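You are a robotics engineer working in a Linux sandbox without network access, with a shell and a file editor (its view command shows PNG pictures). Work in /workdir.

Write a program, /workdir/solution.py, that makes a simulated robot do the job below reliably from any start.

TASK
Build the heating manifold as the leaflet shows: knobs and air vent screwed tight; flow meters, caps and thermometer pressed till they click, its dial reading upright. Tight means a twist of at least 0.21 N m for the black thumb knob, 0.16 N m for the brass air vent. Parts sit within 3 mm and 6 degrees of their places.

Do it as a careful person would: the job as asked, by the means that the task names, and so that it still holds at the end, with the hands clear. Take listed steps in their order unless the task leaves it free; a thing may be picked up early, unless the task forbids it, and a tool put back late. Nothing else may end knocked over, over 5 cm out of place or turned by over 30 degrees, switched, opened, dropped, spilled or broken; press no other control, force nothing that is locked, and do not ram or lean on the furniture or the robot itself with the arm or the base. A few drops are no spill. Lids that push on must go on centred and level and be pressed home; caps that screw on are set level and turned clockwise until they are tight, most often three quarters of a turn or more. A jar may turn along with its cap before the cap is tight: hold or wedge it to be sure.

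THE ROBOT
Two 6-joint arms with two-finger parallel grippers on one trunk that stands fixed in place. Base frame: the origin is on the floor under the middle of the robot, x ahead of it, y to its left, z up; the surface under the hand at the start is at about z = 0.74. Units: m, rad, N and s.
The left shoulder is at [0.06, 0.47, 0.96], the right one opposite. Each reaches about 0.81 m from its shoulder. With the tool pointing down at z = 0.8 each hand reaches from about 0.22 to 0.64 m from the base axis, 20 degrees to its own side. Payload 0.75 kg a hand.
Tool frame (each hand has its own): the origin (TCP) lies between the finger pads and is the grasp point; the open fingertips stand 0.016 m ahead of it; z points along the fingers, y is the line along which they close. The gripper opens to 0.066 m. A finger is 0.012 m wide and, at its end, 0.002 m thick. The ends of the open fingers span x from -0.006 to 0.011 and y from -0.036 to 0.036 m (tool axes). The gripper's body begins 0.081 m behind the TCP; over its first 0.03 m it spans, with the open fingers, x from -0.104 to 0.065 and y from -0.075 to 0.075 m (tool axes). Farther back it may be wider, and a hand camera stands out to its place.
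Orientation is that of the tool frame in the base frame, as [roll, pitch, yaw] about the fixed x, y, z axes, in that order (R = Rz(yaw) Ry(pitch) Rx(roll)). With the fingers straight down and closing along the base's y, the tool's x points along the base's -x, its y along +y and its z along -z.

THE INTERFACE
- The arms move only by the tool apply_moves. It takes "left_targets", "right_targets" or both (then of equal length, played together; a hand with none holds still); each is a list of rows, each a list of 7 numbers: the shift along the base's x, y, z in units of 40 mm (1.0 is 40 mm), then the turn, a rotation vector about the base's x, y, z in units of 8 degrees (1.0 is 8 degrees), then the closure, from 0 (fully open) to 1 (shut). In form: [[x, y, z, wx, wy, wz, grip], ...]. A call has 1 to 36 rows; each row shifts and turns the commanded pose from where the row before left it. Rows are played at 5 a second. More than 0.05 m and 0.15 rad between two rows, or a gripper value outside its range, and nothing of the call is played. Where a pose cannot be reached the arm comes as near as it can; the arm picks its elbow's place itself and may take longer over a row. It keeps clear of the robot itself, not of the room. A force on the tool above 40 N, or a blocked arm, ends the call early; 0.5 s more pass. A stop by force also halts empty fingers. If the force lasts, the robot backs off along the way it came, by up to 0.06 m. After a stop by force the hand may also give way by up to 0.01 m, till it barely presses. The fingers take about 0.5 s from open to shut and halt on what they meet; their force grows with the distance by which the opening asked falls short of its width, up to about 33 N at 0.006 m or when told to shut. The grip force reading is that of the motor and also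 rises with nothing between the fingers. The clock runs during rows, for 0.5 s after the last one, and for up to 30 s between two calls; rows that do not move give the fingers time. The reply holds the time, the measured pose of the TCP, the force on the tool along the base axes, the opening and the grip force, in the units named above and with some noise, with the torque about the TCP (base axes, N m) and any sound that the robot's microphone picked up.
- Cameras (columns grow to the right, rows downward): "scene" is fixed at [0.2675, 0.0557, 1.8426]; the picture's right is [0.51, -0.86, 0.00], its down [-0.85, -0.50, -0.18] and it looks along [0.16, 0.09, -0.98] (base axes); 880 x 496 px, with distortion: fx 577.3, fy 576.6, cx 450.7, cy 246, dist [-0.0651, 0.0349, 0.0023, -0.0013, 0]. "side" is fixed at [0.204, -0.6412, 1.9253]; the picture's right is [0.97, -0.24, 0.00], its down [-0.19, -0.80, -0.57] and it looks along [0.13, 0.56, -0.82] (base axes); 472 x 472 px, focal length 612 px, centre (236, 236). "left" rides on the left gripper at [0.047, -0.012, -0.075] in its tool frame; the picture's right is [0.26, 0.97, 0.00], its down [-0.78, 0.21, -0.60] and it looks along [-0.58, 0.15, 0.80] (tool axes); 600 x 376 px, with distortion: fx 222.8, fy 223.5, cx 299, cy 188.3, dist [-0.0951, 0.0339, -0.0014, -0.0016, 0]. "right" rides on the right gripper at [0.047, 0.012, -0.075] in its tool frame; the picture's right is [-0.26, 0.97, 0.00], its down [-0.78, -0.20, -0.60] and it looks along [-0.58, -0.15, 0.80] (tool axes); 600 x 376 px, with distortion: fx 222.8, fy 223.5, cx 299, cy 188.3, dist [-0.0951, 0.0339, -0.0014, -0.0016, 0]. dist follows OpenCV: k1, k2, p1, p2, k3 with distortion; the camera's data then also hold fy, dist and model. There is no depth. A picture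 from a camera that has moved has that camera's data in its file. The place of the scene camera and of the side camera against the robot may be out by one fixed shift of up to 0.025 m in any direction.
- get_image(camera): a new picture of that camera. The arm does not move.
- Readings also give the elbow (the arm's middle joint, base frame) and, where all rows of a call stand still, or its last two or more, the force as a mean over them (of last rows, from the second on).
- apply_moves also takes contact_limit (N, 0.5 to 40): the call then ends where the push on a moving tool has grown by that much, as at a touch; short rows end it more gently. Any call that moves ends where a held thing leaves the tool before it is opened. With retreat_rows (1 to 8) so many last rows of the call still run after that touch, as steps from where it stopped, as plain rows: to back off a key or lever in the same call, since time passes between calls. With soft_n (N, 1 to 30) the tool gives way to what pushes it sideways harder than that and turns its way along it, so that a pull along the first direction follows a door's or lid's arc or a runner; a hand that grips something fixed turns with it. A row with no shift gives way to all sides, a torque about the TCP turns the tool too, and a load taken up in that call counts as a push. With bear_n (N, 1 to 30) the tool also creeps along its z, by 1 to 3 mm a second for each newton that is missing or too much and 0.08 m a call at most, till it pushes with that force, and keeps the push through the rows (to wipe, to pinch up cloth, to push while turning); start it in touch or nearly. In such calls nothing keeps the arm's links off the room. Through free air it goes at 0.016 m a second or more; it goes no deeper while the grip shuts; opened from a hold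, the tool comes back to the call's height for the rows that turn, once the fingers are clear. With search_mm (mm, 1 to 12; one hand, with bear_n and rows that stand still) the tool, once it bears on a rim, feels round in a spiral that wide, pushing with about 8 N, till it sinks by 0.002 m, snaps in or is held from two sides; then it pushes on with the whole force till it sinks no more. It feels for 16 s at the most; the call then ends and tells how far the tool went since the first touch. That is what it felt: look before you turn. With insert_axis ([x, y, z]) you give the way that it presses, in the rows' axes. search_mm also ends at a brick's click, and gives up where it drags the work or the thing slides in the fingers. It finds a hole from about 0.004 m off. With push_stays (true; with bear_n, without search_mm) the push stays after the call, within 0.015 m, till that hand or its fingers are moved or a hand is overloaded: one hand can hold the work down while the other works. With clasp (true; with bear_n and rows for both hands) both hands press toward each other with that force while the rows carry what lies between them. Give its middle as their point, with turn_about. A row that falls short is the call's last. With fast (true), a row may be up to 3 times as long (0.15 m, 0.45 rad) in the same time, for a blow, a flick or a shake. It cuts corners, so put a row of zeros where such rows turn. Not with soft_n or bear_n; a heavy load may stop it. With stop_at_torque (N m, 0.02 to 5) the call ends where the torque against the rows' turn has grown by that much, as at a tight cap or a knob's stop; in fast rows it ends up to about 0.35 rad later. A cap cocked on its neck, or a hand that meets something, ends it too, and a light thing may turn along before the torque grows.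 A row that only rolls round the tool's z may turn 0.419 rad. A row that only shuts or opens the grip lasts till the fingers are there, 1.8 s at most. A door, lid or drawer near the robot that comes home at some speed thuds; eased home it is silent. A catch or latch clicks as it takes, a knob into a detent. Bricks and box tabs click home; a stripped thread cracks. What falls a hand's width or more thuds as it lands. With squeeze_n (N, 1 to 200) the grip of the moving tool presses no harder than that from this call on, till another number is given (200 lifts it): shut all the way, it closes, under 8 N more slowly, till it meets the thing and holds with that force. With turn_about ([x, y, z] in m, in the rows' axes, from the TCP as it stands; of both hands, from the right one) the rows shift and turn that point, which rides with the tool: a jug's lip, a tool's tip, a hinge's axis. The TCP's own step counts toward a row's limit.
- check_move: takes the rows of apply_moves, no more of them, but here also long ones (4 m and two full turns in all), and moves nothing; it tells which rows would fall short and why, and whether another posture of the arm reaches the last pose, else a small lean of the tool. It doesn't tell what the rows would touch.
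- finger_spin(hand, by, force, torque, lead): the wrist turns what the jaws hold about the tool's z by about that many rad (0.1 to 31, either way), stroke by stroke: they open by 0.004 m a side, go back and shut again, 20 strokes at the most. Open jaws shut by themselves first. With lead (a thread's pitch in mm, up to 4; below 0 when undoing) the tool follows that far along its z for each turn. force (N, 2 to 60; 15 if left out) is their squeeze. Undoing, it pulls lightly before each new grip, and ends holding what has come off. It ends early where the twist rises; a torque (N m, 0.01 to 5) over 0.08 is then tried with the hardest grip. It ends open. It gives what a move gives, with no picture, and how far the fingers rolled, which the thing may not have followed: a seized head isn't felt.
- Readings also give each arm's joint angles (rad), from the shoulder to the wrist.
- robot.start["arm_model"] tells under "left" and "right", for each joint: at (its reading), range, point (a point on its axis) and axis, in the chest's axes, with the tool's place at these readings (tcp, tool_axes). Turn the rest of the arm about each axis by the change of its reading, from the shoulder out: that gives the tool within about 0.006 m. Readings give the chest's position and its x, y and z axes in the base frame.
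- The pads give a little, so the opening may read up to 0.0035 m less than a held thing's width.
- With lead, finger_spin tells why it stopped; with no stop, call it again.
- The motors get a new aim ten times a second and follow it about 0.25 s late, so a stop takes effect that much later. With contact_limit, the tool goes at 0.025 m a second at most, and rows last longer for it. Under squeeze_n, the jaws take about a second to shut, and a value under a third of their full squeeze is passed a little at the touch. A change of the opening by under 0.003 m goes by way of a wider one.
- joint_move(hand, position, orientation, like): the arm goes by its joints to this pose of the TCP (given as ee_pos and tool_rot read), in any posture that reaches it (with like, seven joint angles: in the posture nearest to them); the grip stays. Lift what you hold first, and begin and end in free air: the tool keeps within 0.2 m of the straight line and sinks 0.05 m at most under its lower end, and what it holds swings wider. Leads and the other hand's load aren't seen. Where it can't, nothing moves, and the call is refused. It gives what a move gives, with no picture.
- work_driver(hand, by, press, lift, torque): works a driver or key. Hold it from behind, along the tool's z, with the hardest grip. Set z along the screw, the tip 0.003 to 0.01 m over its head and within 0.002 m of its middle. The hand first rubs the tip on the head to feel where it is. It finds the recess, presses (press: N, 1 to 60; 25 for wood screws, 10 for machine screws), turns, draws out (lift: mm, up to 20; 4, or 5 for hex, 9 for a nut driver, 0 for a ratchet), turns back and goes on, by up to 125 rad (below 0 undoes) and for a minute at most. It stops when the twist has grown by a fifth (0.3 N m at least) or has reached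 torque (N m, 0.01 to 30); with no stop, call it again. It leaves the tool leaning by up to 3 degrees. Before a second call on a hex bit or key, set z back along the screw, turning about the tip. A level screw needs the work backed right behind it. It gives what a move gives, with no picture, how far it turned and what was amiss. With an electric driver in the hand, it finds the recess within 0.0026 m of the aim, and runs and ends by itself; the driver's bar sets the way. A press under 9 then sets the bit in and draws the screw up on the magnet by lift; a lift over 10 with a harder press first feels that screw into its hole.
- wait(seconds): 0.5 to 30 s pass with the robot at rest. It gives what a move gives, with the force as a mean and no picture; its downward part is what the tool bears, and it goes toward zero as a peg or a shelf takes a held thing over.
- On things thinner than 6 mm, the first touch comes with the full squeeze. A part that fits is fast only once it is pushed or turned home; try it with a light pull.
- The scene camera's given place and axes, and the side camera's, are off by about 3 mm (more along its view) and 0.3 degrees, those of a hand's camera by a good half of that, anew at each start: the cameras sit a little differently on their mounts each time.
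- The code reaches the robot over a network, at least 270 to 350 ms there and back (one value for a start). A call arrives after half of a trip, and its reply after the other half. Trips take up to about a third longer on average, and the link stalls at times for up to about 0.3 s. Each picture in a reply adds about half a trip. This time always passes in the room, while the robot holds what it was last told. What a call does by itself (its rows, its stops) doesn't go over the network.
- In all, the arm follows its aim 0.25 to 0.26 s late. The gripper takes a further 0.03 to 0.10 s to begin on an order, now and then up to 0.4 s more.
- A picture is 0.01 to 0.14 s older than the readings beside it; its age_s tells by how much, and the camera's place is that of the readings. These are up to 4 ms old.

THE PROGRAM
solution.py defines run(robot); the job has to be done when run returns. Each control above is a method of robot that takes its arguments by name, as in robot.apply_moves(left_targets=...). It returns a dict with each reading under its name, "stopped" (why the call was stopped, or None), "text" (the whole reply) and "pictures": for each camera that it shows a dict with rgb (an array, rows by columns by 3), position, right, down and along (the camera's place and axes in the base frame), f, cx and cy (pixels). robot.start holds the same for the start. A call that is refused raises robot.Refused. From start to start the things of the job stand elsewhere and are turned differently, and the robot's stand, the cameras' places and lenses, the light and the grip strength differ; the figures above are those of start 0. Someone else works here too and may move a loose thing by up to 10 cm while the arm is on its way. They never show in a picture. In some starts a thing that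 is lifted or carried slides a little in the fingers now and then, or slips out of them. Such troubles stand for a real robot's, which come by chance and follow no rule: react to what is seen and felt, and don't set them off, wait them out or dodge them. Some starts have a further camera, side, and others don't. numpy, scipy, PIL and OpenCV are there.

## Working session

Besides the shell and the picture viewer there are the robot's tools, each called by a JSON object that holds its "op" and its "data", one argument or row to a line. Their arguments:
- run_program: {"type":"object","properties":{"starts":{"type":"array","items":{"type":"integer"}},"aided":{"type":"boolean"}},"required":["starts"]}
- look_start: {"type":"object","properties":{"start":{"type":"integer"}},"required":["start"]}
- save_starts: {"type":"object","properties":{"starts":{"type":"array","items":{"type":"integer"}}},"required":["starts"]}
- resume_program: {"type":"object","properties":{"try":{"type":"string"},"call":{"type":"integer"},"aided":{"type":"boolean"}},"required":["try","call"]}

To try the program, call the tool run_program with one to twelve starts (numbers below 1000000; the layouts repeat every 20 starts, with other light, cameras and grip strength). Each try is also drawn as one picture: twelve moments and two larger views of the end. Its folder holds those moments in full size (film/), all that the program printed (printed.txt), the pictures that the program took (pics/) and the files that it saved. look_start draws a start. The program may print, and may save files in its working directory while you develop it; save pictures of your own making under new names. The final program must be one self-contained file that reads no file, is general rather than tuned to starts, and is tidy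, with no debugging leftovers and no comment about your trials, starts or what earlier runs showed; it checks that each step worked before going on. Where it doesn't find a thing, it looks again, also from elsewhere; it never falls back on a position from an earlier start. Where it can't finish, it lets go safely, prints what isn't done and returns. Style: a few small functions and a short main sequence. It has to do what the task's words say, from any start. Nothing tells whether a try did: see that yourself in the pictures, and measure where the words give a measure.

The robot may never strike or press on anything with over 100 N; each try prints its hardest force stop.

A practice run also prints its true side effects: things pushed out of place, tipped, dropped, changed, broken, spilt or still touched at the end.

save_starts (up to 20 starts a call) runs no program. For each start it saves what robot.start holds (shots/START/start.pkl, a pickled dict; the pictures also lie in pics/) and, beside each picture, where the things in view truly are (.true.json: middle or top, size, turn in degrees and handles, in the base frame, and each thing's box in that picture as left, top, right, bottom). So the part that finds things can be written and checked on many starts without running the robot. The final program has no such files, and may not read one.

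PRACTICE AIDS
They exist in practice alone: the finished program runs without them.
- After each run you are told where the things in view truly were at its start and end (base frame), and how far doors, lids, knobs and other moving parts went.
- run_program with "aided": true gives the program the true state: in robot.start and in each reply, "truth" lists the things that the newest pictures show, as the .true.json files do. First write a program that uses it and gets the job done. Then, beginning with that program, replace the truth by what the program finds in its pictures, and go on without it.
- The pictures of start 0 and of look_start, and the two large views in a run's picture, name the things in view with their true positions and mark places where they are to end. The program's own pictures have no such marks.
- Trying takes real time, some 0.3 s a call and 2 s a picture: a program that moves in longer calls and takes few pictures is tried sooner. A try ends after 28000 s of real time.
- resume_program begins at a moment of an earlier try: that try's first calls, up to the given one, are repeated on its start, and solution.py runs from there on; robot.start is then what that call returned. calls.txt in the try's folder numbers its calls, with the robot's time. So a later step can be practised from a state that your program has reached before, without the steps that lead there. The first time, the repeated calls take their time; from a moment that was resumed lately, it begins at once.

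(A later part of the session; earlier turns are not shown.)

```bash
cd /workdir && cat src/d_arm.py; cat src/devwrap.py 2>/dev/null || cat devwrap.py
```

```text
# ---------------------------------------------------------------- arms

UPPER_ARM, FOREARM, WRIST_TO_TOOL, ELBOW_CRANK = 0.30586, 0.3, 0.19974, 0.196
JOINT_RANGES = np.array([(-3, -1.8, 0.3, -3, 0.1, -3.02), (3, 1.2, 3, 3, 2.12, 3.02)])
FULL_OPENING, SHOULDER_STRENGTH, BAR_WEIGHT = 66, 14.2, 6.0
GIVE = np.array([4, 4.5, 4, 4, 4, 4]) * 1e-3
FRICTION, TOUCH = 3, 6.5


def about(axis, angles):
    """Rotation matrices about the x (0), y (1) or z (2) axis."""
    matrix = np.zeros(np.shape(angles) + (3, 3))
    i, j = (axis + 1) % 3, (axis + 2) % 3
    matrix[..., axis, axis] = 1
    matrix[..., i, i] = matrix[..., j, j] = np.cos(angles)
    matrix[..., j, i], matrix[..., i, j] = np.sin(angles), -np.sin(angles)
    return matrix


def camera_of(picture):
    axes = np.column_stack([picture["right"], picture["down"], picture["along"]])
    return pose(picture["position"], Rotation.from_matrix(axes).as_rotvec())


class Linkage:
    """An arm's kinematics, with the errors of its joint readings as far as they have been learned."""

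    def __init__(self, start, name):
        geometry = start["arm_model"][name]
        self.side = np.sign(geometry["axis"][0][2])
        self.shoulder = np.add(start["chest position"], geometry["point"][1])
        self.errors, self.payload = np.zeros(15), 0.0
        self.doubt = np.diag(np.square([1 * DEG] * 3 + [2 * DEG] * 3 + [0.25 * DEG] * 6 + [0.015, 0.015, 0.001]))

    def chain(self, joints):
        """Tool poses, joint axes and points on these axes."""
        waist, shoulder, elbow, twist, pitch, roll = np.moveaxis(joints, -1, 0)
        base = about(2, self.side * waist)
        forearm = base @ about(1, shoulder + elbow)
        wrist = forearm @ about(2, self.side * twist)
        tool = np.zeros(waist.shape + (4, 4))
        tool[..., :3, :3] = wrist @ about(1, pitch) @ about(2, self.side * roll)
        middle = self.shoulder + UPPER_ARM * (base @ about(1, shoulder + ELBOW_CRANK))[..., 2]
        end = middle + FOREARM * forearm[..., 2]
        tool[..., :3, 3], tool[..., 3, 3] = end + WRIST_TO_TOOL * tool[..., :3, 2], 1
        axes = [self.side * base[..., 2], base[..., 1], base[..., 1], self.side * forearm[..., 2], wrist[..., 1],
                self.side * tool[..., :3, 2]]
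        return tool, np.stack(axes, -2), np.stack(np.broadcast_arrays(self.shoulder, self.shoulder, middle, end, end, end), -2)

    def unchain(self, tools):
        """Joint angles for tool poses; the elbow is straight where the pose is too far."""
        x, y, z = np.moveaxis(tools[..., :3, 3] - WRIST_TO_TOOL * tools[..., :3, 2] - self.shoulder, -1, 0)
        cosine = (x * x + y * y + z * z - UPPER_ARM ** 2 - FOREARM ** 2) / (2 * UPPER_ARM * FOREARM)
        heading, bend = np.arctan2(y, x), np.arccos(np.clip(cosine, -1, 1))
        upper = np.arctan2(np.hypot(x, y), z) - np.arctan2(FOREARM * np.sin(bend), UPPER_ARM + FOREARM * np.cos(bend))
        hand = about(1, -upper - bend) @ about(2, -heading) @ tools[..., :3, :3]
        return np.stack([self.side * heading, upper - ELBOW_CRANK, bend + ELBOW_CRANK,
                         self.side * np.arctan2(hand[..., 1, 2], hand[..., 0, 2]), np.arccos(np.clip(hand[..., 2, 2], -1, 1)),
                         self.side * np.arctan2(hand[..., 2, 1], -hand[..., 2, 0])], -1)

    def loads(self, joints, payload=None):
        """Rough torques of the weight of the arm and its payload on the joints."""
        tool, axes, points = self.chain(joints)
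        hand = (tool[..., :3, 3] - 0.11 * tool[..., :3, 2] - 0.012 * tool[..., :3, 0])[..., None, :]
        moment = 9 * (hand - points) + 8 * (points[..., 3:4, :] - points)
        moment += (payload or self.payload) * (tool[..., None, :3, 3] - points)
        moment[..., :2, :] += 8 * (points[..., 2:3, :] - self.shoulder)
        return np.cross(axes, moment)[..., 2] * -1

    def give(self, joints):
        """How far each joint yields to a newton that pushes the tool up."""
        tool, axes, points = self.chain(joints)
        return GIVE * np.cross(axes, tool[:3, 3] - points)[:, 2]

    def with_shoulder(self, joints, shoulder):
        """Joint angles that put the tool on the same point with the shoulder at this angle; the hand tilts instead."""
        goal, joints = self.chain(joints)[0][:3, 3], np.r_[joints[0], shoulder, joints[2:]]
        for _ in range(3):
            tool, axes, points = self.chain(joints)
            joints[::2] += np.linalg.solve(np.cross(axes, tool[:3, 3] - points)[::2].T, goal - tool[:3, 3])
        return joints

    def influence(self, joints):
        """How the joints' true angles depend on the first twelve errors: offsets, sag and play."""
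        loads = self.loads(joints)[..., None, :]
        every = np.broadcast_to(np.eye(6), loads.shape[:-2] + (6, 6))
        return np.concatenate([every, (every * loads)[..., 1:5], (every * np.tanh(loads / 0.05))[..., 3:5]], -1)

    def tool_at(self, joints):
        tools = self.chain(joints + self.influence(joints) @ self.errors[:12])[0]
        tools[..., :3, 3] += self.errors[12:]
        return tools

    def joints_for(self, tools):
        tools = np.array(tools)
        tools[..., :3, 3] -= self.errors[12:]
        joints = self.unchain(tools)
        return joints - self.influence(joints - self.errors[:6]) @ self.errors[:12]

    def sensitivity(self, joints, point):
        """The step of a point that rides with the tool, per unit of each error."""
        _, axes, points = self.chain(joints)
        return np.c_[np.r_[np.cross(axes, point - self.errors[12:] - points).T, axes.T] @ self.influence(joints), np.eye(6, 3)]

    def play(self, joints, point):
        """Covariance of such a point's step from what no calibration removes."""
        slopes = self.sensitivity(joints, point)[:, :6] * [0.08, 0.1, 0.1, 0.15, 0.2, 0.15] * DEG
        return slopes @ slopes.T + spread(0.2, 0.2, 0.05, 0.05)

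    def vagueness(self, joints, point):
        """Covariance of the step by which a fixed thing at this point may seem to be off."""
        slopes = self.sensitivity(joints, point)
        return slopes @ self.doubt @ slopes.T + self.play(joints, point)

    def learn(self, joints, truth, fit):
        """Kalman update from a fit of something whose pose is known."""
        slopes = -self.sensitivity(joints, truth[:3, 3])
        weight = fit.information @ np.linalg.inv(np.eye(6) + self.play(joints, truth[:3, 3]) @ fit.information)
        self.doubt = np.linalg.inv(np.linalg.inv(self.doubt) + slopes.T @ weight @ slopes)
        self.errors = self.errors + self.doubt @ slopes.T @ weight @ difference(fit.place, truth)


def eased(count):
    """Shares of the way after each of so many rows, starting and ending gently."""
    share = np.arange(1, count + 1) / count
    return 0.35 * share + 0.65 * share * share * (3 - 2 * share)


def straight(start, goal, pace=0.025):
    """Tool poses, one a row, on the straight way to the goal."""
    step = difference(goal, start)
    count = int(max(np.linalg.norm(step[:3]) / pace, np.linalg.norm(step[3:]) / (3.5 * pace))) + 1
    return np.array([nudged(start, step * share) for share in eased(count)])


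def swing(start, goal):
    """Joint angles, one set a row, on the straight way through joint space."""
    count = int(np.max(np.abs(goal - start) / [0.055, 0.055, 0.07, 0.11, 0.11, 0.11])) + 1
    return start + np.outer(eased(count), goal - start)


class Arm(Linkage):
    """Moves one arm and looks through its camera."""

    def __init__(self, robot, name):
        super().__init__(robot.start, name)
        self.robot, self.name = robot, name
        self.slack, self.gap, self.clicked = 0.0, FULL_OPENING, False
        self.move, self.held, self.mishaps = None, None, []
        self.note(robot.start)
        picture = robot.start["pictures"][name]
        self.lens = self.mount = inverse(self.chain(self.joints)[0]) @ camera_of(picture)
        self.lens_doubt = spread(1.7, 1.7, 0.15, 0.15)
        self.find_fingers(picture)

    def note(self, reply):
        self.clicked |= "snap" in reply.get("text", "")
        turn = Rotation.from_euler("xyz", reply[self.name + "_tool_rot"]).as_rotvec()
        self.joints = self.unchain(pose(reply[self.name + "_ee_pos"], turn))
        self.opening, self.push = reply[self.name + "_gripper_width"] / MM, reply[self.name + "_ft_force"][2]
        return reply

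    @property
    def tool(self):
        return self.tool_at(self.joints)

    @property
    def holds(self):
        return bool(self.move) and abs(self.opening - self.move.width) < 4.5

    def find_fingers(self, picture):
        """Learns how the camera sits on the gripper from a picture of the open fingers."""
        fit = Fit(View(picture, self.lens), finger_model(FULL_OPENING), np.eye(4), self.lens_doubt)
        if fit.score > 0.25:
            self.lens = inverse(fit.place) @ self.lens
            self.lens_doubt = np.linalg.inv(np.linalg.inv(self.lens_doubt) + 0.1 * fit.information)

    def look(self):
        picture = self.robot.get_image(camera=self.name)["pictures"][self.name]
        self.joints = self.unchain(camera_of(picture) @ inverse(self.mount))
        return self.view(picture, self.joints)

    def view(self, picture, joints):
        """A picture, seen from where the camera is now believed to have been."""
        tool = self.tool_at(joints)
        return View(picture, tool @ self.lens, [(finger_model(round(self.opening), True), tool)])

    def play_rows(self, steps, **options):
        """Plays the steps; tells whether a limit on the torque ended them. Any other stop is trouble."""
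        closure = float(np.clip(1 - self.gap / FULL_OPENING, 0, 1))
        rows = [[*map(float, step[:3] / 0.04), *map(float, step[3:] / (8 * DEG)), closure] for step in steps]
        for first in range(0, len(rows), 36):
            stop = self.note(self.robot.apply_moves(**{self.name + "_targets": rows[first:first + 36]}, **options))["stopped"]
            if stop:
                self.slack = 0.0
                if "torque grew" in stop:
                    return True
                raise Trouble(stop)
        return False

    def follow(self, path, still=1, **options):
        """Runs through joint angles, one set a row, leading the shoulder by what its friction holds back.

        Far out, the shoulder is too weak to rise with a bar in the hand; there the other joints stand in for it.
        """
        aims = [self.joints]
        for aim in path:
            highest = aims[-1][1] - 0.07 * (abs(self.loads(aims[-1])[1]) < SHOULDER_STRENGTH)
            aims.append(np.clip(self.with_shoulder(aim, highest) if self.payload and aim[1] < highest else aim, *JOINT_RANGES))
        aims = np.array(aims)
        for aim, turn, load in zip(aims, np.diff(aims[:, 1], prepend=aims[0, 1]), np.abs(self.loads(aims)[:, 1])):
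            band = 0.001 + 0.0015 * load
            self.slack = np.clip(self.slack + 3 * turn, -band, band)
            aim[1] += self.slack
        tools = self.chain(aims)[0]
        steps = []
        for start, end in zip(tools, tools[1:]):
            step = difference(end, start)
            count = int(max(np.linalg.norm(step[:3]) / 0.049, np.linalg.norm(step[3:]) / 0.148)) + 1
            steps += [step / count] * count
        return self.play_rows(steps + [np.zeros(6)] * still, **options)

    def slide(self, goal, pace=0.025, **options):
        """Moves the tool straight to the goal."""
        return self.follow(self.joints_for(straight(self.tool, goal, pace)), **options)

    def miss(self, goal, point):
        """The step that a point, given in the tool's frame, still lacks."""
        return lever(goal[:3, :3] @ point) @ difference(goal, self.tool)

    def creep(self, goal, point, pace=0.01, **options):
        """Brings the point to its place, never upwards. The wrist, which has least friction, makes up small misses."""
        tool, miss = self.tool, self.miss(goal, point)
        reach = tool[:3, :3] @ (point + (0, 0, WRIST_TO_TOOL))
        sweep = lever(reach)[:3, 3:]
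        turn = np.r_[np.linalg.solve(sweep[:2, :2], miss[:2] - sweep[:2, 2] * miss[5]), miss[5]]
        if np.linalg.norm(turn - miss[3:]) > 1.3 * DEG:
            return self.slide(raised(goal, -max(miss[2], 0)), pace, **options)
        step = lever(tool[:3, 2] * WRIST_TO_TOOL) @ np.r_[0, 0, min(miss[2] - sweep[2] @ turn, 0), turn]
        return self.slide(nudged(tool, step), pace, **options)

    def ease(self, rise=0.0):
        """Takes back the push on what the tool rests on."""
        self.follow([self.joints_for(raised(self.tool, rise)) + self.give(self.joints) * max(self.push - FRICTION, 0)], still=2)

    def settle(self, goal, point, across=0.6, upward=2.5, tries=6):
        """Creeps to the goal until the point lies within so many millimetres of its place.

        From too low it comes down anew; where it touches something it stays just above that.
        """
        for attempt in range(tries + 1):
            if self.push > TOUCH:
                goal = raised(goal, MM - min(self.miss(goal, point)[2], 0))
                self.ease(MM)
            miss = self.miss(goal, point)
            if np.hypot(*miss[:2]) < across * MM and abs(miss[2]) < upward * MM and np.linalg.norm(miss[3:]) < 1.6 * DEG:
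                return True
            if attempt < tries and miss[2] > upward * MM:
                self.slide(raised(goal, 0.035), still=2)
                self.slide(raised(goal, 0.012), 0.015)
                self.creep(raised(goal, min(0.7 * miss[2], 0.007)), point)
            elif attempt < tries:
                self.creep(goal, point)
        return False

    def set_fingers(self, gap, **options):
        self.gap = gap
        self.play_rows([np.zeros(6)], **options)


# ======================= development wrapper (not part of the final program)
import pickle,time,traceback,ctypes,resource,os
cv2.setNumThreads(1)
    for _f in ('openblas_set_num_threads','openblas_set_num_threads64_','scipy_openblas_set_num_threads64_','scipy_openblas_set_num_threads'):
        if hasattr(ctypes.CDLL(_l),_f): getattr(ctypes.CDLL(_l),_f)(1)
_txt=open('log.txt','w');EVENTS=[];_depth=[0];QUIET=[0]
class Spy:
    def __init__(s,robot):
        s._r=robot;s.start=robot.start;s.Refused=robot.Refused;s.n=0;s.clock=0;s.calls=[];s.truths=[]
        for c,p in s.start['pictures'].items(): p['no']=(0,c)
    def __getattr__(s,name):
        f=getattr(s._r,name)
        def call(**kw):
            try: r=f(**kw)
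            except s.Refused as e: say('REFUSED',name,e);raise
            s.n+=1;s.clock=r.get('clock',s.clock)
            for c,p in r.get('pictures',{}).items(): p['no']=(s.n,c)
            s.calls.append((s.n,name,kw,{k:v for k,v in r.items() if k not in('pictures',)}))
            if name!='get_image':
                extra=[l[:150] for l in r['text'].split('\n') if not l.startswith(('stopped','left_','right_','clock','chest','left joints','right joints')) and 'so far' not in l]
                if extra or r['stopped']: say('  !!',name,r['stopped'],'|',' | '.join(extra))
            return r
        return call
SPY=[None]
def say(*a):
    s=SPY[0];_txt.write('%4d %5.0f '%((s.n,s.clock) if s else (0,0))+'  '*_depth[0]+' '.join(map(str,a))+'\n');_txt.flush()
def mm(T):
    z=T[:3,2];return '(%.1f %.1f %.1f|%.1f %.1f y%.1f)'%(*(T[:3,3]*1000),np.degrees(np.arcsin(z[0])),np.degrees(np.arcsin(z[1])),yaw_of(T)/DEG)
def st(d): return '[%.1f %.1f %.1f|%.1f %.1f %.1f]'%(*(d[:3]*1000),*(d[3:]/DEG))
def show(x):
    if isinstance(x,np.ndarray) and x.shape==(4,4): return mm(x)
    if isinstance(x,Thing): return x.kind+mm(x.place)
    if isinstance(x,Arm): return x.name[0].upper()
    if isinstance(x,Move): return 'Move(%.1f %s %s tilt%.0f w%s %s)'%(x.cost,show(x.thing),show(x.arm),np.degrees(np.arccos(np.clip(-(x.thing.place@x.grip)[2,2],-1,1))) if x.grip is not None else 0,x.width,'own' if x.direct else 'aside')
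    if isinstance(x,Step): return '%s@%s'%(x.kind,x.seat)
    if isinstance(x,float): return '%.4g'%x
    if isinstance(x,(int,str,bool,np.bool_,np.integer)) or x is None: return str(x)
    if isinstance(x,tuple) and len(x)<6: return ','.join(show(y) for y in x)
    return ''
def state(arm):
    r=SPY[0].calls[-1][3] if SPY[0].calls else {}
    for c in SPY[0].calls[::-1]:
        if arm.name+'_ft_force' in c[3]: r=c[3];break
    return 'w%.1f F%s'%(arm.opening,np.round(r.get(arm.name+'_mean force',r.get(arm.name+'_ft_force',0)),0).astype(int))
def traced(f,name,head=True,after=None):
    def g(*a,**k):
        line=name+' '+' '.join(filter(None,map(show,a)))
        if head: say(line)
        _depth[0]+=1;t=time.process_time()
        try: r=f(*a,**k)
        except Trouble as e:
            _depth[0]-=1
            if not hasattr(e,'said'): e.said=1;say('TROUBLE in',name,':',e)
            raise
        except BaseException: _depth[0]-=1;raise
        _depth[0]-=1;t=time.process_time()-t
        tail=(show(r) if r is not None else '')+(' '+after(*a) if after else '')+(' cpu%.0f'%t if t>3 else '')
        if not head: say(line,'->',tail)
        elif tail: say('  ->',tail)
        return r
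    return g
_Fit=Fit
class Fit(_Fit):
    def __init__(s,view,model,guess,prior):
        super().__init__(view,model,guess,prior)
        if QUIET[0]: return
        kind=next((k for k,m in MODELS.items() if m is model),None)
        if kind is None and len(model.solids)==10: return
        if kind is None: ASSEMBLIES.setdefault(len(model.solids),model.solids)
        EVENTS.append(dict(n=SPY[0].n,no=view.picture.get('no'),camera=view.camera,kind=kind or len(model.solids),guess=guess,prior=prior,place=s.place,score=s.score,share=s.share,
                           occ=[(next((k for k,m in MODELS.items() if m is mo),None) or ('f',round(2000*np.abs(mo.corners[:,1]).min())),pl) for mo,pl in view.occluders]))
        say('fit#%d'%(len(EVENTS)-1),kind or 'assembly','%.2f/%.2f'%(s.score,s.share),st(difference(s.place,guess)))
ASSEMBLIES={};SURVEYS=[]
_find=find
def find(views,wanted,known,foreign,hints=()):
    QUIET[0]=1;t=time.process_time();before=[(h.kind,h.place.copy()) for h in hints]
    try: found=_find(views,wanted,known,foreign,hints)
    finally: QUIET[0]=0
    SURVEYS.append(dict(n=SPY[0].n,views=[(v.picture['no'],v.camera,[(next((k for k,m in MODELS.items() if m is mo),'f'),pl) for mo,pl in v.occluders]) for v in views],wanted=wanted,
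                        known=[(k.kind,k.place,k.base and k.base.kind) for k in known],foreign=foreign,hints=before,found=[(f.kind,f.place,f.score) for f in found],scenery=BENCHES[0].scenery,errors=[a.errors for a in BENCHES[0].arms]))
    say('found %d of %d, cpu %.0f'%(len(found),len(wanted),time.process_time()-t))
    for f in found:
        if not any(k==f.kind and np.linalg.norm(p[:3,3]-f.place[:3,3])<0.005 for k,p in before): say('   ',show(f),'%.2f'%f.score)
    return found
BENCHES=[]
_binit=Bench.__init__
def _init(s,robot): BENCHES.append(s);_binit(s,robot)
Bench.__init__=_init
for _n in 'do_step pick set_down mount insert offer screw check_seat free_hands approach'.split(): globals()[_n]=traced(globals()[_n],_n)
next_move=traced(next_move,'next_move',False);best_stroke=(lambda f:lambda *a:(lambda r:(say('stroke',show(tuple(r))),r)[1])(f(*a)))(best_stroke)
travel=traced(travel,'travel',False,lambda arm,goal,*a:st(difference(goal,arm.tool)))
lower=traced(lower,'lower',False,lambda arm,place,h:st(difference(arm.tool@arm.held,place))+state(arm))
shut=traced(shut,'shut',False,lambda arm,*a:state(arm));let_go=traced(let_go,'let_go',False);press=traced(press,'press',False,lambda arm:state(arm)+' clicked %s'%arm.clicked)
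swivel=traced(swivel,'swivel',False,lambda arm,*a:mm(arm.tool)+state(arm))
Arm.settle=traced(Arm.settle,'settle',False,lambda arm,goal,point,*a:st(arm.miss(goal,point)))
Bench.survey=traced(Bench.survey,'survey');Router.drop_off=traced(Router.drop_off,'drop_off',False)
_run=run
def run(robot):
    SPY[0]=robot=Spy(robot);t=time.time()
    try: MAIN(robot)
    except Exception: traceback.print_exc(file=_txt);print(traceback.format_exc()[-600:])
    finally:
        _txt.flush();print('calls',robot.n,'clock %.0f'%robot.clock,'real %.0f cpu %.0f rss %.0f'%(time.time()-t,time.process_time(),resource.getrusage(0).ru_maxrss/1024))
        pickle.dump(dict(events=EVENTS,assemblies=ASSEMBLIES,surveys=SURVEYS,calls=robot.calls,start={k:v for k,v in robot.start.items() if k!='pictures'}),open('log.pkl','wb'))
MAIN=_run
TRIES_PER_STEP=5
```

```bash
cd /workdir && cat src/a_geometry.py src/b_models.py src/c_vision.py
```

```text
"""Builds the heating manifold: bars, bridges, knobs, vent, flow meters, inserts, caps, thermometer.

Every part has a small solid model. The scene camera finds the parts roughly; the hand cameras
fit the models' edges to place them exactly, and calibrate the arms against the base plate.
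Poses are 4 x 4 matrices in metres; the models' measures are in millimetres.
"""
import collections
import contextlib
import functools
import itertools

import cv2
import numpy as np
from scipy.spatial.transform import Rotation

MM = 0.001
DEG = np.pi / 180
BENCH = 0.74
ON_THE_LEVEL = np.array([1, 1, 0, 0, 0, 1])


class Trouble(Exception):
    """A step did not work out."""


# ---------------------------------------------------------------- poses

def pose(position=(0, 0, 0), turn=(0, 0, 0)):
    """Pose from a position and a rotation vector."""
    matrix = np.eye(4)
    matrix[:3, :3] = cv2.Rodrigues(np.array(turn, float))[0]
    matrix[:3, 3] = position
    return matrix


def inverse(matrix):
    result = np.eye(4)
    result[:3, :3] = matrix[:3, :3].T
    result[:3, 3] = -matrix[:3, 3] @ matrix[:3, :3]
    return result


def apply(matrix, points):
    return np.asarray(points) @ matrix[:3, :3].T + matrix[:3, 3]


def apply_each(matrices, points):
    return points @ matrices[:, :3, :3].transpose(0, 2, 1) + matrices[:, None, :3, 3]


def nudged(matrix, step):
    """The pose shifted by step[:3] and turned about its own origin by step[3:], in the outer axes."""
    result = pose(matrix[:3, 3] + step[:3], step[3:])
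    result[:3, :3] = result[:3, :3] @ matrix[:3, :3]
    return result


def raised(matrix, height):
    return nudged(matrix, (0, 0, height, 0, 0, 0))


def difference(goal, start):
    """The step that nudges start into goal."""
    turn = Rotation.from_matrix(goal[:3, :3] @ start[:3, :3].T).as_rotvec()
    return np.r_[goal[:3, 3] - start[:3, 3], turn]


def lever(offset):
    """Maps a step of a pose to the step of a pose that rides with it at this offset."""
    result = np.eye(6)
    result[:3, 3:] = np.cross(np.eye(3), offset).T
    return result


def unit(vectors):
    return vectors / (np.linalg.norm(vectors, axis=-1, keepdims=True) + 1e-12)


def yaw_of(matrix):
    return np.arctan2(matrix[1, 0], matrix[0, 0])


def spread(xy, z, lean, yaw):
    """Covariance of a step, from standard deviations in millimetres and degrees."""
    return np.diag(np.square([xy * MM, xy * MM, z * MM, lean * DEG, lean * DEG, yaw * DEG]))


def wobble(place, pivot, xy, z, lean, spin):
    """Like spread, but the turns are about the pose's own axes, through a pivot given in its frame."""
    carry = np.eye(6)
    carry[3:, 3:] = place[:3, :3]
    carry = lever(-place[:3, :3] @ pivot) @ carry
    return carry @ spread(xy, z, lean, spin) @ carry.T


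def ramp(values, low, high):
    return np.clip((values - low) / (high - low), 0, 1)


# ---------------------------------------------------------------- solid models

BLUE, RED, BRASS, GREY, WHITE, DARK, WOOD, NOTHING = range(8)


def block(colour, x, y, z):
    (x0, x1), (y0, y1), (z0, z1) = sorted(x), sorted(y), sorted(z)
    ring = [(x0, y0), (x1, y0), (x1, y1), (x0, y1)]
    return colour, np.c_[ring, [z0] * 4], np.c_[ring, [z1] * 4]


def wedge(colour, lower, upper):
    """A solid between two level rectangles, each (x range, y range, z)."""
    return (colour, *(block(colour, x, y, (z, z))[1] for x, y, z in (lower, upper)))


def drum(colour, radius, z, at=(0, 0), sides=20, top_radius=None):
    angles = np.arange(sides) * 2 * np.pi / sides
    ring = np.c_[np.cos(angles), np.sin(angles)]
    return (colour, np.c_[at + ring * radius, [z[0]] * sides],
            np.c_[at + ring * (top_radius or radius), [z[1]] * sides])


def bore(radius, z, at=(0, 0)):
    """The dark mouth of a hole."""
    return drum(DARK, radius, (z, z + 0.1), at, 20 if radius > 4 else 12)


def moved(solid, position=(0, 0, 0), turn=(0, 0, 0)):
    colour, lower, upper = solid
    return colour, apply(pose(position, turn), lower), apply(pose(position, turn), upper)


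def fill(canvas, pixels, value):
    cv2.fillConvexPoly(canvas, cv2.convexHull((pixels * 16).astype(np.int32)), value, shift=4)


class Model:
    """Convex prisms, each (colour, lower ring, upper ring), with points sampled along their edges."""

    def __init__(self, solids, spacing=2.0):
        self.solids = solids
        planes, samples, self.first_plane = [], [], []
        for index, (colour, lower, upper) in enumerate(solids):
            sides = unit(np.cross(np.roll(lower, -1, 0) - lower, upper - lower))
            bottom = -unit(np.cross(lower, np.roll(lower, -1, 0)).sum(0))
            top = unit(np.cross(upper, np.roll(upper, -1, 0)).sum(0))
            self.first_plane.append(len(planes))
            planes += [np.r_[n, -n @ p * MM] for n, p in zip([*sides, bottom, top], [*lower, lower[0], upper[0]])]
            for i in range(len(lower)):
                for a, b, faces, sharp in ((lower[i - 1], lower[i], (bottom, sides[i - 1]), True),
                                           (upper[i - 1], upper[i], (top, sides[i - 1]), True),
                                           (lower[i], upper[i], (sides[i - 1], sides[i]), len(lower) < 8)):
                    count = int(np.linalg.norm(b - a) / spacing + 0.877) or 1
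                    samples += [np.r_[(a + (b - a) * (k + 0.5) / count) * MM, (b - a) / count * MM, *faces,
                                      sharp, colour, index] for k in range(count)]
        self.planes = np.array(planes, np.float32)
        samples = np.array(samples)
        colours = np.array([solid[0] for solid in solids])
        touching = (self.depths(samples[:, :3]) < 0.05 * MM) & (samples[:, 14:] != np.arange(len(solids)))
        samples = samples[~(touching & (samples[:, 13:14] == colours)).any(1)]
        self.points, self.spans, self.face_a, self.face_b = (samples[:, i:i + 3] for i in (0, 3, 6, 9))
        self.sharp, self.colour = samples[:, 12] > 0, samples[:, 13].astype(int)
        self.corners = np.vstack([ring for solid in solids for ring in solid[1:]]) * MM
        self.feet = np.vstack([ring for solid in solids for ring in solid[1:] if np.ptp(ring, axis=0).max() > 8]) * MM
        self.middle = (self.corners.min(0) + self.corners.max(0)) / 2
        self.core = np.vstack([0.6 * ring + 0.2 * (solid[1] + solid[2]).mean(0) for solid in solids for ring in solid[1:]]) * MM

    def posed(self, place):
        """Each solid's colour and corners at this pose, the highest last."""
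        solids = [(colour, apply(place, np.vstack(rings) * MM)) for colour, *rings in self.solids]
        return sorted(solids, key=lambda solid: solid[1][:, 2].max())

    def paint(self, shape, project, place, below=np.inf):
        """A picture of the colours of the solids that begin below this height."""
        canvas = np.full(shape, NOTHING, np.uint8)
        for colour, corners in self.posed(place):
            if corners[:, 2].min() < below:
                fill(canvas, project(corners), colour)
        return canvas

    def heights(self, points):
        return np.asarray(points, np.float32) @ self.planes[:, :3].T + self.planes[:, 3]

    def depths(self, points):
        """About how far each point lies outside each solid."""
        return np.maximum.reduceat(self.heights(points), self.first_plane, axis=1)

    def hides(self, points, eye, margin=-0.3 * MM):
        """Which points cannot be seen from the eye."""
        start, end = self.heights(points) - margin, self.heights(eye) - margin
        with np.errstate(divide="ignore", invalid="ignore"):
            crossing = start / (start - end)
        enter = np.maximum.reduceat(np.where(start > 0, np.where(end > 0, 2, crossing), 0), self.first_plane, axis=1)
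        leave = np.minimum.reduceat(np.where((start <= 0) & (end > 0), crossing, 1), self.first_plane, axis=1)
        return (enter < leave).any(1)


# ---------------------------------------------------------------- the things on the bench

PORTS = (84, 42, 0, -42, -84)
SLOT, SADDLE = 37, 122
PLATE_TOP, SADDLE_TOP, STUD_TOP, BAR_HEIGHT, PORT_TOP = 12, 24, 76, 30, 44
RACK_TOP = 18
RACK_HOLES = list(itertools.product((99, 35.5, -19, -71.8, -124.5), (-29.8, 29.8)))


def plate_model():
    solids = [block(DARK, (-78, 78), (-156, 156), (0, PLATE_TOP))]
    for end in (1, -1):
        y = (end * (SADDLE - 10), end * (SADDLE + 10))
        solids += [block(GREY, (-60, 60), y, (PLATE_TOP, SADDLE_TOP)), block(GREY, (-21.4, 21.4), y, (SADDLE_TOP, 33)),
                   wedge(GREY, ((-21.4, 21.4), y, 33), ((-19, 19), y, 36)), drum(GREY, 3, (36, STUD_TOP), (0, end * SADDLE), 12)]
        for row, colour in ((1, RED), (-1, BLUE)):
            solids += [drum(GREY, 4.4, (PLATE_TOP, 16), (row * 69, end * 146), 12),
                       block(colour, (row * 25, row * 49), (end * 141, end * 148), (PLATE_TOP, 36)),
                       block(GREY, (row * 52.6, row * 60), y, (SADDLE_TOP, 33)),
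                       wedge(GREY, ((row * 52.6, row * 60), y, 33), ((row * 55, row * 60), y, 36))]
    return Model(solids)


def bar_model(band):
    def beam(colour, y, half):
        ring = np.array([(2.5 - half, -half), (half - 2.5, -half), (half, 2.5 - half), (half, half - 2.5)])
        x, z = np.vstack([ring, -ring]).T
        return (colour, *(np.c_[x, [end] * 8, z + BAR_HEIGHT / 2] for end in sorted(y, reverse=True)))

    solids = [beam(GREY, (-139, 139), 15), beam(band, (102.5, 105.5), 15.15), beam(band, (-102.5, -105.5), 15.15)]
    for y in PORTS:
        solids += [drum(BRASS, 10.7, (BAR_HEIGHT, PORT_TOP), (0, y)), bore(6, PORT_TOP, (0, y))]
    for y, (radius, span) in itertools.product(PORTS[:4], ((10.5, (15, 21)), (8, (21, 30)))):
        solids.append(moved(drum(BRASS, radius, span, sides=12), (0, y, 15), (0, -np.pi / 2, 0)))
    return Model(solids)


def turned(*steps, more=()):
    """A turned part from its steps: colour, radius, lower and upper height, and the upper radius of a cone."""
    return Model([drum(colour, radius, (low, high), top_radius=max(cone, default=None))
                  for colour, radius, low, high, *cone in steps] + list(more), 1.5)


@functools.lru_cache(None)
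def finger_model(opening, solid=False):
    """Both fingers in the tool's frame: their open frames, or their bulk, which hides things."""
    solids = []
    for side in (1, -1):
        def cut(x, z):
            return x, (side * (opening / 2 + 0.102 * (16 - z)), side * (opening / 2 + 2.5 + 0.29 * (16 - z))), z
        solids += [wedge(DARK, cut((-6.8, 12.9), -1.2), cut((-0.7, 8.9), 16)),
                   wedge(DARK, cut((-25.9, -16.5), -55.4), cut((-6.8, 3), -1.2)),
                   wedge(DARK, cut((11.2, 22.6), -42.8), cut((3, 12.9), -1.2)),
                   wedge(DARK, cut((22.9, 27.3), -55.4), cut((11.2, 25.2), -42.8)),
                   wedge(DARK, cut((-25, 26), -66), cut((-25.9, 27.3), -55.4))]
        if solid:
            solids += [wedge(DARK, cut((-22, 14), -46), cut((-6, 6), -1.2)),
                       block(DARK, (-27, 30.5), (side * (opening / 2 + 6), side * (opening / 2 + 33)), (-81, -46))]
    return Model(solids, 50 if solid else 2)


PLATE = plate_model()
MODELS = {
    "plate": PLATE,
    "rack": Model([block(WOOD, (-148, 148), (-52.5, 52.5), (0, RACK_TOP))] + [bore(6, RACK_TOP, at) for at in RACK_HOLES]),
    "supply bar": bar_model(RED),
    "return bar": bar_model(BLUE),
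    "bridge": Model([block(GREY, (-58, 58), (-10, 10), (7, 15)), block(GREY, (53, 58), (-10, 10), (0, 7)),
                     block(GREY, (-58, -53), (-10, 10), (0, 7)), bore(3.6, 15), bore(3.6, 6.9)]),
    "knob": turned((BRASS, 8, 0, 5.3), (DARK, 14.5, 5.3, 18.1), more=[bore(3, 18.1), bore(3, -0.1)]),
    "vent": turned((BRASS, 5.2, 0, 12), (BRASS, 9.6, 12, 18.5), (BRASS, 14.2, 18.5, 56), (DARK, 3.6, 56, 64.5)),
    "flow meter": turned((BRASS, 5.7, 0, 12), (BRASS, 10.1, 12, 18), (RED, 9.6, 18, 28.3), (WHITE, 7.75, 28.3, 56.2),
                         (WHITE, 7.75, 56.2, 58.5, 5.6)),
    "insert": turned((BRASS, 5.6, 0, 10), (BRASS, 8.75, 10, 23.6), (GREY, 1.7, 23.6, 27.5)),
    "cap": turned((BLUE, 14.3, 0, 32.2), (BLUE, 14.3, 32.2, 35.2, 12.2), more=[bore(11.5, -0.1)]),
    "thermometer": turned((BRASS, 5.5, 0, 13), (GREY, 7.2, 13, 21), (GREY, 17.5, 21, 33.5), (WHITE, 17, 33.5, 33.6)),
}


# ---------------------------------------------------------------- pictures and edge fitting

# For each colour: how its outline shows in log red, green and blue (inside minus outside), and
# how much a mere step in brightness counts.
CONTRAST = np.array([(-0.7, 0, 0.7), (1.1, -1.1, 0), (0.3, 1.2, -1.5), (-1.3, 0, 1.3), (-0.6, 0.4, 1.0),
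                     (-1.0, -0.4, 0.7), (0.8, 0.8, -0.6)])
SHADING = np.array([0.15, 0.15, 0.25, 0.8, 0.3, 0.3, 0.3])

CELL = 2 * MM
GRID = np.stack(np.meshgrid(np.arange(0.12, 0.82, CELL), np.arange(-0.46, 0.70, CELL), indexing="ij"), -1)


def level(height):
    """Every fifth of the grid's points, at so many millimetres above the bench."""
    return np.insert(GRID[2::5, 2::5], 2, BENCH + height * MM, axis=2)


class View:
    """A picture with its lens and the believed pose of its camera."""

    def __init__(self, picture, camera, occluders=()):
        self.picture, self.camera, self.occluders = picture, camera, list(occluders)
        self.focal = np.array([picture["f"], picture.get("fy", picture["f"])])
        self.centre = np.array([picture["cx"], picture["cy"]])
        self.distortion = np.array(picture.get("dist", np.zeros(5)), float)
        self.size = np.array(picture["rgb"].shape[1::-1])
        self.logs = np.log(picture["rgb"].astype(np.float32) + 14)

    def project(self, points):
        local = apply(inverse(self.camera), points)
        flat = np.clip(local[..., :2] / np.maximum(local[..., 2:], 1e-3), -3, 3)
        x, y = flat[..., 0], flat[..., 1]
        k1, k2, p1, p2, k3 = self.distortion
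        r2 = x * x + y * y
        scale = 1 + r2 * (k1 + r2 * (k2 + r2 * k3))
        bent = np.stack([x * scale + 2 * p1 * x * y + p2 * (r2 + 2 * x * x),
                         y * scale + 2 * p2 * x * y + p1 * (r2 + 2 * y * y)], -1)
        return self.centre + self.focal * bent

    def sees(self, points):
        pixels = self.project(points)
        seen = ((pixels > 3) & (pixels < self.size - 4)).all(1)
        for model, place in self.occluders:
            back = inverse(place)
            seen[seen] = ~model.hides(apply(back, points[seen]), apply(back, self.camera[:3, 3]), 0.4 * MM)
        return seen

    def sharpness(self, points):
        """How well a level patch at each point shows."""
        sight = self.camera[:3, 3] - points
        return self.sees(points) * (self.focal[0] * MM * sight[:, 2] / (sight * sight).sum(1)) ** 2

    def materials(self):
        """How much, up to 255, each pixel looks like each of the colours, judged against the bench's brown."""
        points = level(0).reshape(-1, 3)
        column, row = self.project(points[self.sees(points)]).astype(int).T
        samples = self.logs[row, column]
        warmth = samples[:, 0] - samples[:, 2]
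        bench = np.median(samples[warmth >= np.median(warmth)], axis=0)
        red, green, blue = cv2.split(self.logs - bench)
        cold, light = blue - red, (red + green + blue) / 3
        is_blue = ramp(cold, 0.58, 0.82) * ramp(-red, -0.35, -0.15)
        pale, bright = ramp(cold, 0.12, 0.3) * (1 - is_blue), ramp(light, 0.05, 0.35)
        return np.uint8(255 * np.array([
            is_blue, ramp(red - 1.3 * green + 0.3 * blue, 0.12, 0.28), ramp(1.8 * green - 0.8 * red - blue, 0.1, 0.24),
            pale * (0.7 + 0.3 * bright), pale * (0.3 + 0.7 * bright), pale * (1 - 0.6 * bright),
            ramp(light, 0.1, 0.3) * ramp(-cold, -0.1, 0.02)]))

    def slopes(self, low, high, mixes, blur):
        """Gradients (x + iy) of mixes of the colours within a window, scaled to the height of a step."""
        smooth = cv2.GaussianBlur(self.logs[low[1]:high[1], low[0]:high[0]], (0, 0), blur)
        mixed = [cv2.transform(smooth, mix[None] * 1.25 * np.hypot(blur, 0.9)) for mix in mixes]
        return np.array([cv2.merge([cv2.Sobel(one, -1, dx, 1 - dx, ksize=1) for dx in (1, 0)]) for one in mixed]).view(np.complex64)


class Outline:
    """The edge points of a posed model that a view can see, and how they move with the pose."""

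    def __init__(self, view, model, place, most=500):
        eye = apply(inverse(place), view.camera[:3, 3])
        sight = eye - model.points
        front_a, front_b = (sight * model.face_a).sum(1) > 0, (sight * model.face_b).sum(1) > 0
        index = np.flatnonzero((front_a != front_b) | (front_a & model.sharp))
        points = apply(place, model.points[index])
        pixels = view.project(points)
        along = view.project(points + model.spans[index] @ place[:3, :3].T) - pixels
        framed = ((pixels > 3) & (pixels < view.size - 4)).all(1)
        length = np.linalg.norm(along, axis=1) * framed
        self.stride = max(1.5, length.sum() / (2 * most))
        pick = np.flatnonzero(np.diff(np.floor(np.cumsum(length) / self.stride), prepend=0) > 0)
        pick = pick[~model.hides(model.points[index[pick]], eye)]
        seen = view.sees(points[pick])
        self.share = framed.mean() * seen.sum() / max(len(seen), 1)
        pick = pick[seen]
        self.index, points, along = index[pick], points[pick], unit(along[pick])
        self.pixels = view.project(points)
        shifts = np.stack([view.project(points + 1e-5 * axis) - self.pixels for axis in np.eye(3)], -1) / 1e-5
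        self.motion = np.concatenate([shifts, np.cross((points - place[:3, 3])[:, None], shifts)], -1)
        outward = np.cross(model.spans[self.index], sight[self.index])
        outward *= np.sign((outward * (model.face_a + model.face_b)[self.index]).sum(1))[:, None]
        normals = along[:, ::-1] * (1, -1)
        self.normals = normals * np.sign(np.einsum("ni,nij,nj->n", normals, shifts, outward @ place[:3, :3].T))[:, None]
        self.colour = model.colour[self.index]
        self.rim = (front_a != front_b)[self.index]
        self.weight = np.where(self.rim, 1.0, 0.4)

    def strength(self, view, steps, blur):
        """For each step of the pose, how much the picture looks like the outline's edges there."""
        motion, steps = np.float32(self.motion), np.float32(steps)
        column, row = (np.int32(np.clip(steps @ motion[:, k].T + np.float32(self.pixels[:, k] + 0.5), 0, int(view.size[k]) - 1))
                       for k in (0, 1))
        low = np.maximum(np.array([column.min(), row.min()]) - 3 * blur, 0)
        colours, channel = np.unique(self.colour, return_inverse=True)
        slopes = view.slopes(low, np.array([column.max(), row.max()]) + 3 * blur, [np.full(3, 1 / 3), *CONTRAST[colours]], blur)
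        cell, across = (row - int(low[1])) * slopes.shape[2] + column - int(low[0]), np.complex64(self.normals @ (1, -1j))
        shade = np.abs((slopes.take(cell) * across).real) * np.float32(np.where(self.rim, SHADING[self.colour], 1))
        colour = np.maximum(-(slopes.take(cell + np.int32(channel + 1) * slopes[0].size) * across).real, 0) * self.rim
        return np.tanh(1.5 * (colour + shade)) @ np.float32(self.weight / self.weight.sum())

    def profiles(self, view, offsets):
        """Edge strength, interpolated, at these distances along each point's normal."""
        grid = (self.pixels[:, None] + offsets[:, None] * self.normals[:, None]).astype(np.float32)
        rise = np.gradient(cv2.remap(view.logs, grid, None, cv2.INTER_CUBIC, borderMode=cv2.BORDER_REPLICATE), offsets, axis=1)
        rise = cv2.GaussianBlur(rise, (9, 1), 2)
        colour = np.maximum(-np.einsum("nsc,nc->ns", rise, CONTRAST[self.colour]), 0)
        shade = np.abs(rise.mean(2))
        return 3 * np.where(self.rim[:, None], colour + SHADING[self.colour, None] * shade, shade)

    def offsets(self, view, reach):
        """For each point, the distance to the likeliest edge near it and that edge's weight."""
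        steps = np.arange(-2 * reach - 1.5, 2 * reach + 1.6, 0.25)
        profile = self.profiles(view, steps)
        peaks = (profile >= np.roll(profile, 1, 1)) & (profile > np.roll(profile, -1, 1))
        peaks[:, [0, -1]] = False
        merit = peaks * np.tanh(1.5 * profile) * np.exp(-0.5 * (steps / reach) ** 2)
        best = np.clip(merit.argmax(1), 1, len(steps) - 2)
        before, at, after = (profile[np.arange(len(best)), best + k] for k in (-1, 0, 1))
        fine = np.clip(0.5 * (after - before) / np.maximum(2 * at - before - after, 1e-6), -0.5, 0.5)
        return steps[best] + 0.25 * fine, merit.max(1) * self.weight


class Fit:
    """A model's pose in a view: the score tells how well its edges show, the share how much of it is in sight."""

    def __init__(self, view, model, guess, prior):
        self.view, self.model, self.guess = view, model, guess
        self.place, self.prior = guess, prior + 1e-14 * np.eye(6)
        self.score, self.share, self.information = 0.0, 0.0, np.zeros((6, 6))
        if self.search():
            self.polish()

    def search(self, draws=1500):
        """Draws poses from the prior and narrows down on the best of them, from blurred edges to sharp ones."""
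        random = np.random.default_rng(0)
        root, stiffness = np.linalg.cholesky(self.prior), np.linalg.inv(self.prior)
        steps, centre = None, np.zeros(6)
        for _ in range(8):
            outline = Outline(self.view, self.model, nudged(self.guess, centre), 110)
            if len(outline.index) < 12:
                return False
            moves = outline.motion.reshape(-1, 6) / np.sqrt(len(outline.index))
            if steps is None:
                width = np.linalg.norm(moves @ root)
                blur = 4 if width > 14 else 2 if width > 5 else 1
                steps = 1.3 * random.standard_normal((draws * (4 if width > 14 else 1), 6)) @ root.T
                steps[0] = 0
            else:
                cloud = np.linalg.inv(stiffness + moves.T @ moves * 6 / blur ** 2)
                steps = np.vstack([steps, np.repeat(steps, 15, 0) + random.multivariate_normal(np.zeros(6), cloud, 15 * len(steps), method="cholesky")])
            merit = outline.strength(self.view, steps - centre, blur) - 0.002 * (steps @ stiffness * steps).sum(1)
            steps = steps[np.argsort(-merit)[:30]]
            settled = np.linalg.norm(moves @ (steps[0] - centre)) < blur
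            centre = steps[0]
            if settled and blur == 1:
                break
            blur = max(1, blur // 2) if settled else blur
        self.place = nudged(self.guess, centre)
        return True

    def polish(self):
        """Gauss-Newton steps on the distances to the nearest edges."""
        stiffness = np.linalg.inv(self.prior)
        for reach in (1.8, 1.3, 1.0, 0.8, 0.8):
            outline = Outline(self.view, self.model, self.place)
            if len(outline.index) < 12:
                return
            offsets, weights = outline.offsets(self.view, reach)
            slopes = np.einsum("ni,nij->nj", outline.normals, outline.motion)
            weighted = slopes.T * weights * min(1.0, outline.stride / 8) / 0.5 ** 2
            self.information = weighted @ slopes
            pull = weighted @ offsets - stiffness @ difference(self.place, self.guess)
            self.place = nudged(self.place, np.linalg.solve(self.information + stiffness, pull))
        self.score = weights.sum() / outline.weight.sum()
        self.share = outline.share
```

```bash
cd /workdir && cat ll; cat runs/029_start216/printed.txt; grep -nE "do_step|TROUBLE|!!" runs/029_start216/log.txt | cut -c1-170 | tail -60
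```

```text
#!/bin/sh
# ll RUN START from-call to-call [width]
awk -v a=$3 -v b=$4 '$1+0>=a && $1+0<=b' /workdir/runs/$1_start$2/log.txt | sed -E 's/^ *([0-9]+) +[0-9]+ +/\1 /; s/ +/ /g; s/-0\.0/0/g; s/\.0([] |)])/\1/g; s/\(0 0 0\|0 0 y0\)//; s/\|0 0 y/ y/g; s/; the commanded pose is now the measured one//; s/\(the readings are from after the stop\)//' | cut -c1-${5:-140}
/workdir/runs/029_start216
Step 7, vent: stopped in row 7 (left hand): the held thing left the tool; the commanded pose is now the measured one
The manifold is built.
calls 1156 clock 2594 real 3526 cpu 118 rss 320
73:  37   106 do_step 0
111:  61   168 do_step 1
149:  85   205 do_step 2
208: 128   296 do_step 3
243: 156   352 do_step 4
371: 281   695         !! apply_moves stopped in row 8 (left hand): the torque grew by the amount asked; the commanded pose is now the measured one | 
377: 287   704         !! apply_moves stopped in row 4 (left hand): the torque grew by the amount asked; the commanded pose is now the measured one | 
386: 291   708 do_step 5
513: 422  1084         !! apply_moves stopped in row 5 (right hand): the torque grew by the amount asked; the commanded pose is now the measured one | 
519: 431  1096         !! apply_moves stopped in row 3 (right hand): the torque grew by the amount asked; the commanded pose is now the measured one | 
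528: 435  1101 do_step 6
539: 451  1138       !! apply_moves stopped in row 7 (left hand): the held thing left the tool; the commanded pose is now the measured one | 
540: 451  1138   TROUBLE in pick : stopped in row 7 (left hand): the held thing left the tool; the commanded pose is now the measured one
581: 490  1247 do_step 6
703: 630  1575         !! apply_moves stopped in row 3 (right hand): the torque grew by the amount asked; the commanded pose is now the measured one | 
709: 638  1585         !! apply_moves stopped in row 3 (right hand): the torque grew by the amount asked; the commanded pose is now the measured one | 
717: 642  1590 do_step 7
748: 668  1647           !! apply_moves None | heard: snap
752: 671  1652 do_step 8
795: 710  1718           !! apply_moves None | heard: snap
799: 713  1722 do_step 9
829: 734  1765           !! apply_moves None | heard: snap
833: 737  1769 do_step 10
923: 827  1967           !! apply_moves None | heard: snap
927: 830  1972 do_step 11
962: 859  2021 do_step 12
997: 885  2066 do_step 13
1032: 910  2110 do_step 14
1139:1011  2326 do_step 15
1170:1032  2369           !! apply_moves None | heard: snap
1173:1035  2373 do_step 16
1203:1070  2433           !! apply_moves None | heard: snap
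1206:1073  2437 do_step 17
1236:1096  2481           !! apply_moves None | heard: snap
1239:1099  2486 do_step 18
1269:1127  2532           !! apply_moves None | heard: snap
1272:1130  2538 do_step 19
1303:1152  2582           !! apply_moves None | heard: snap
```

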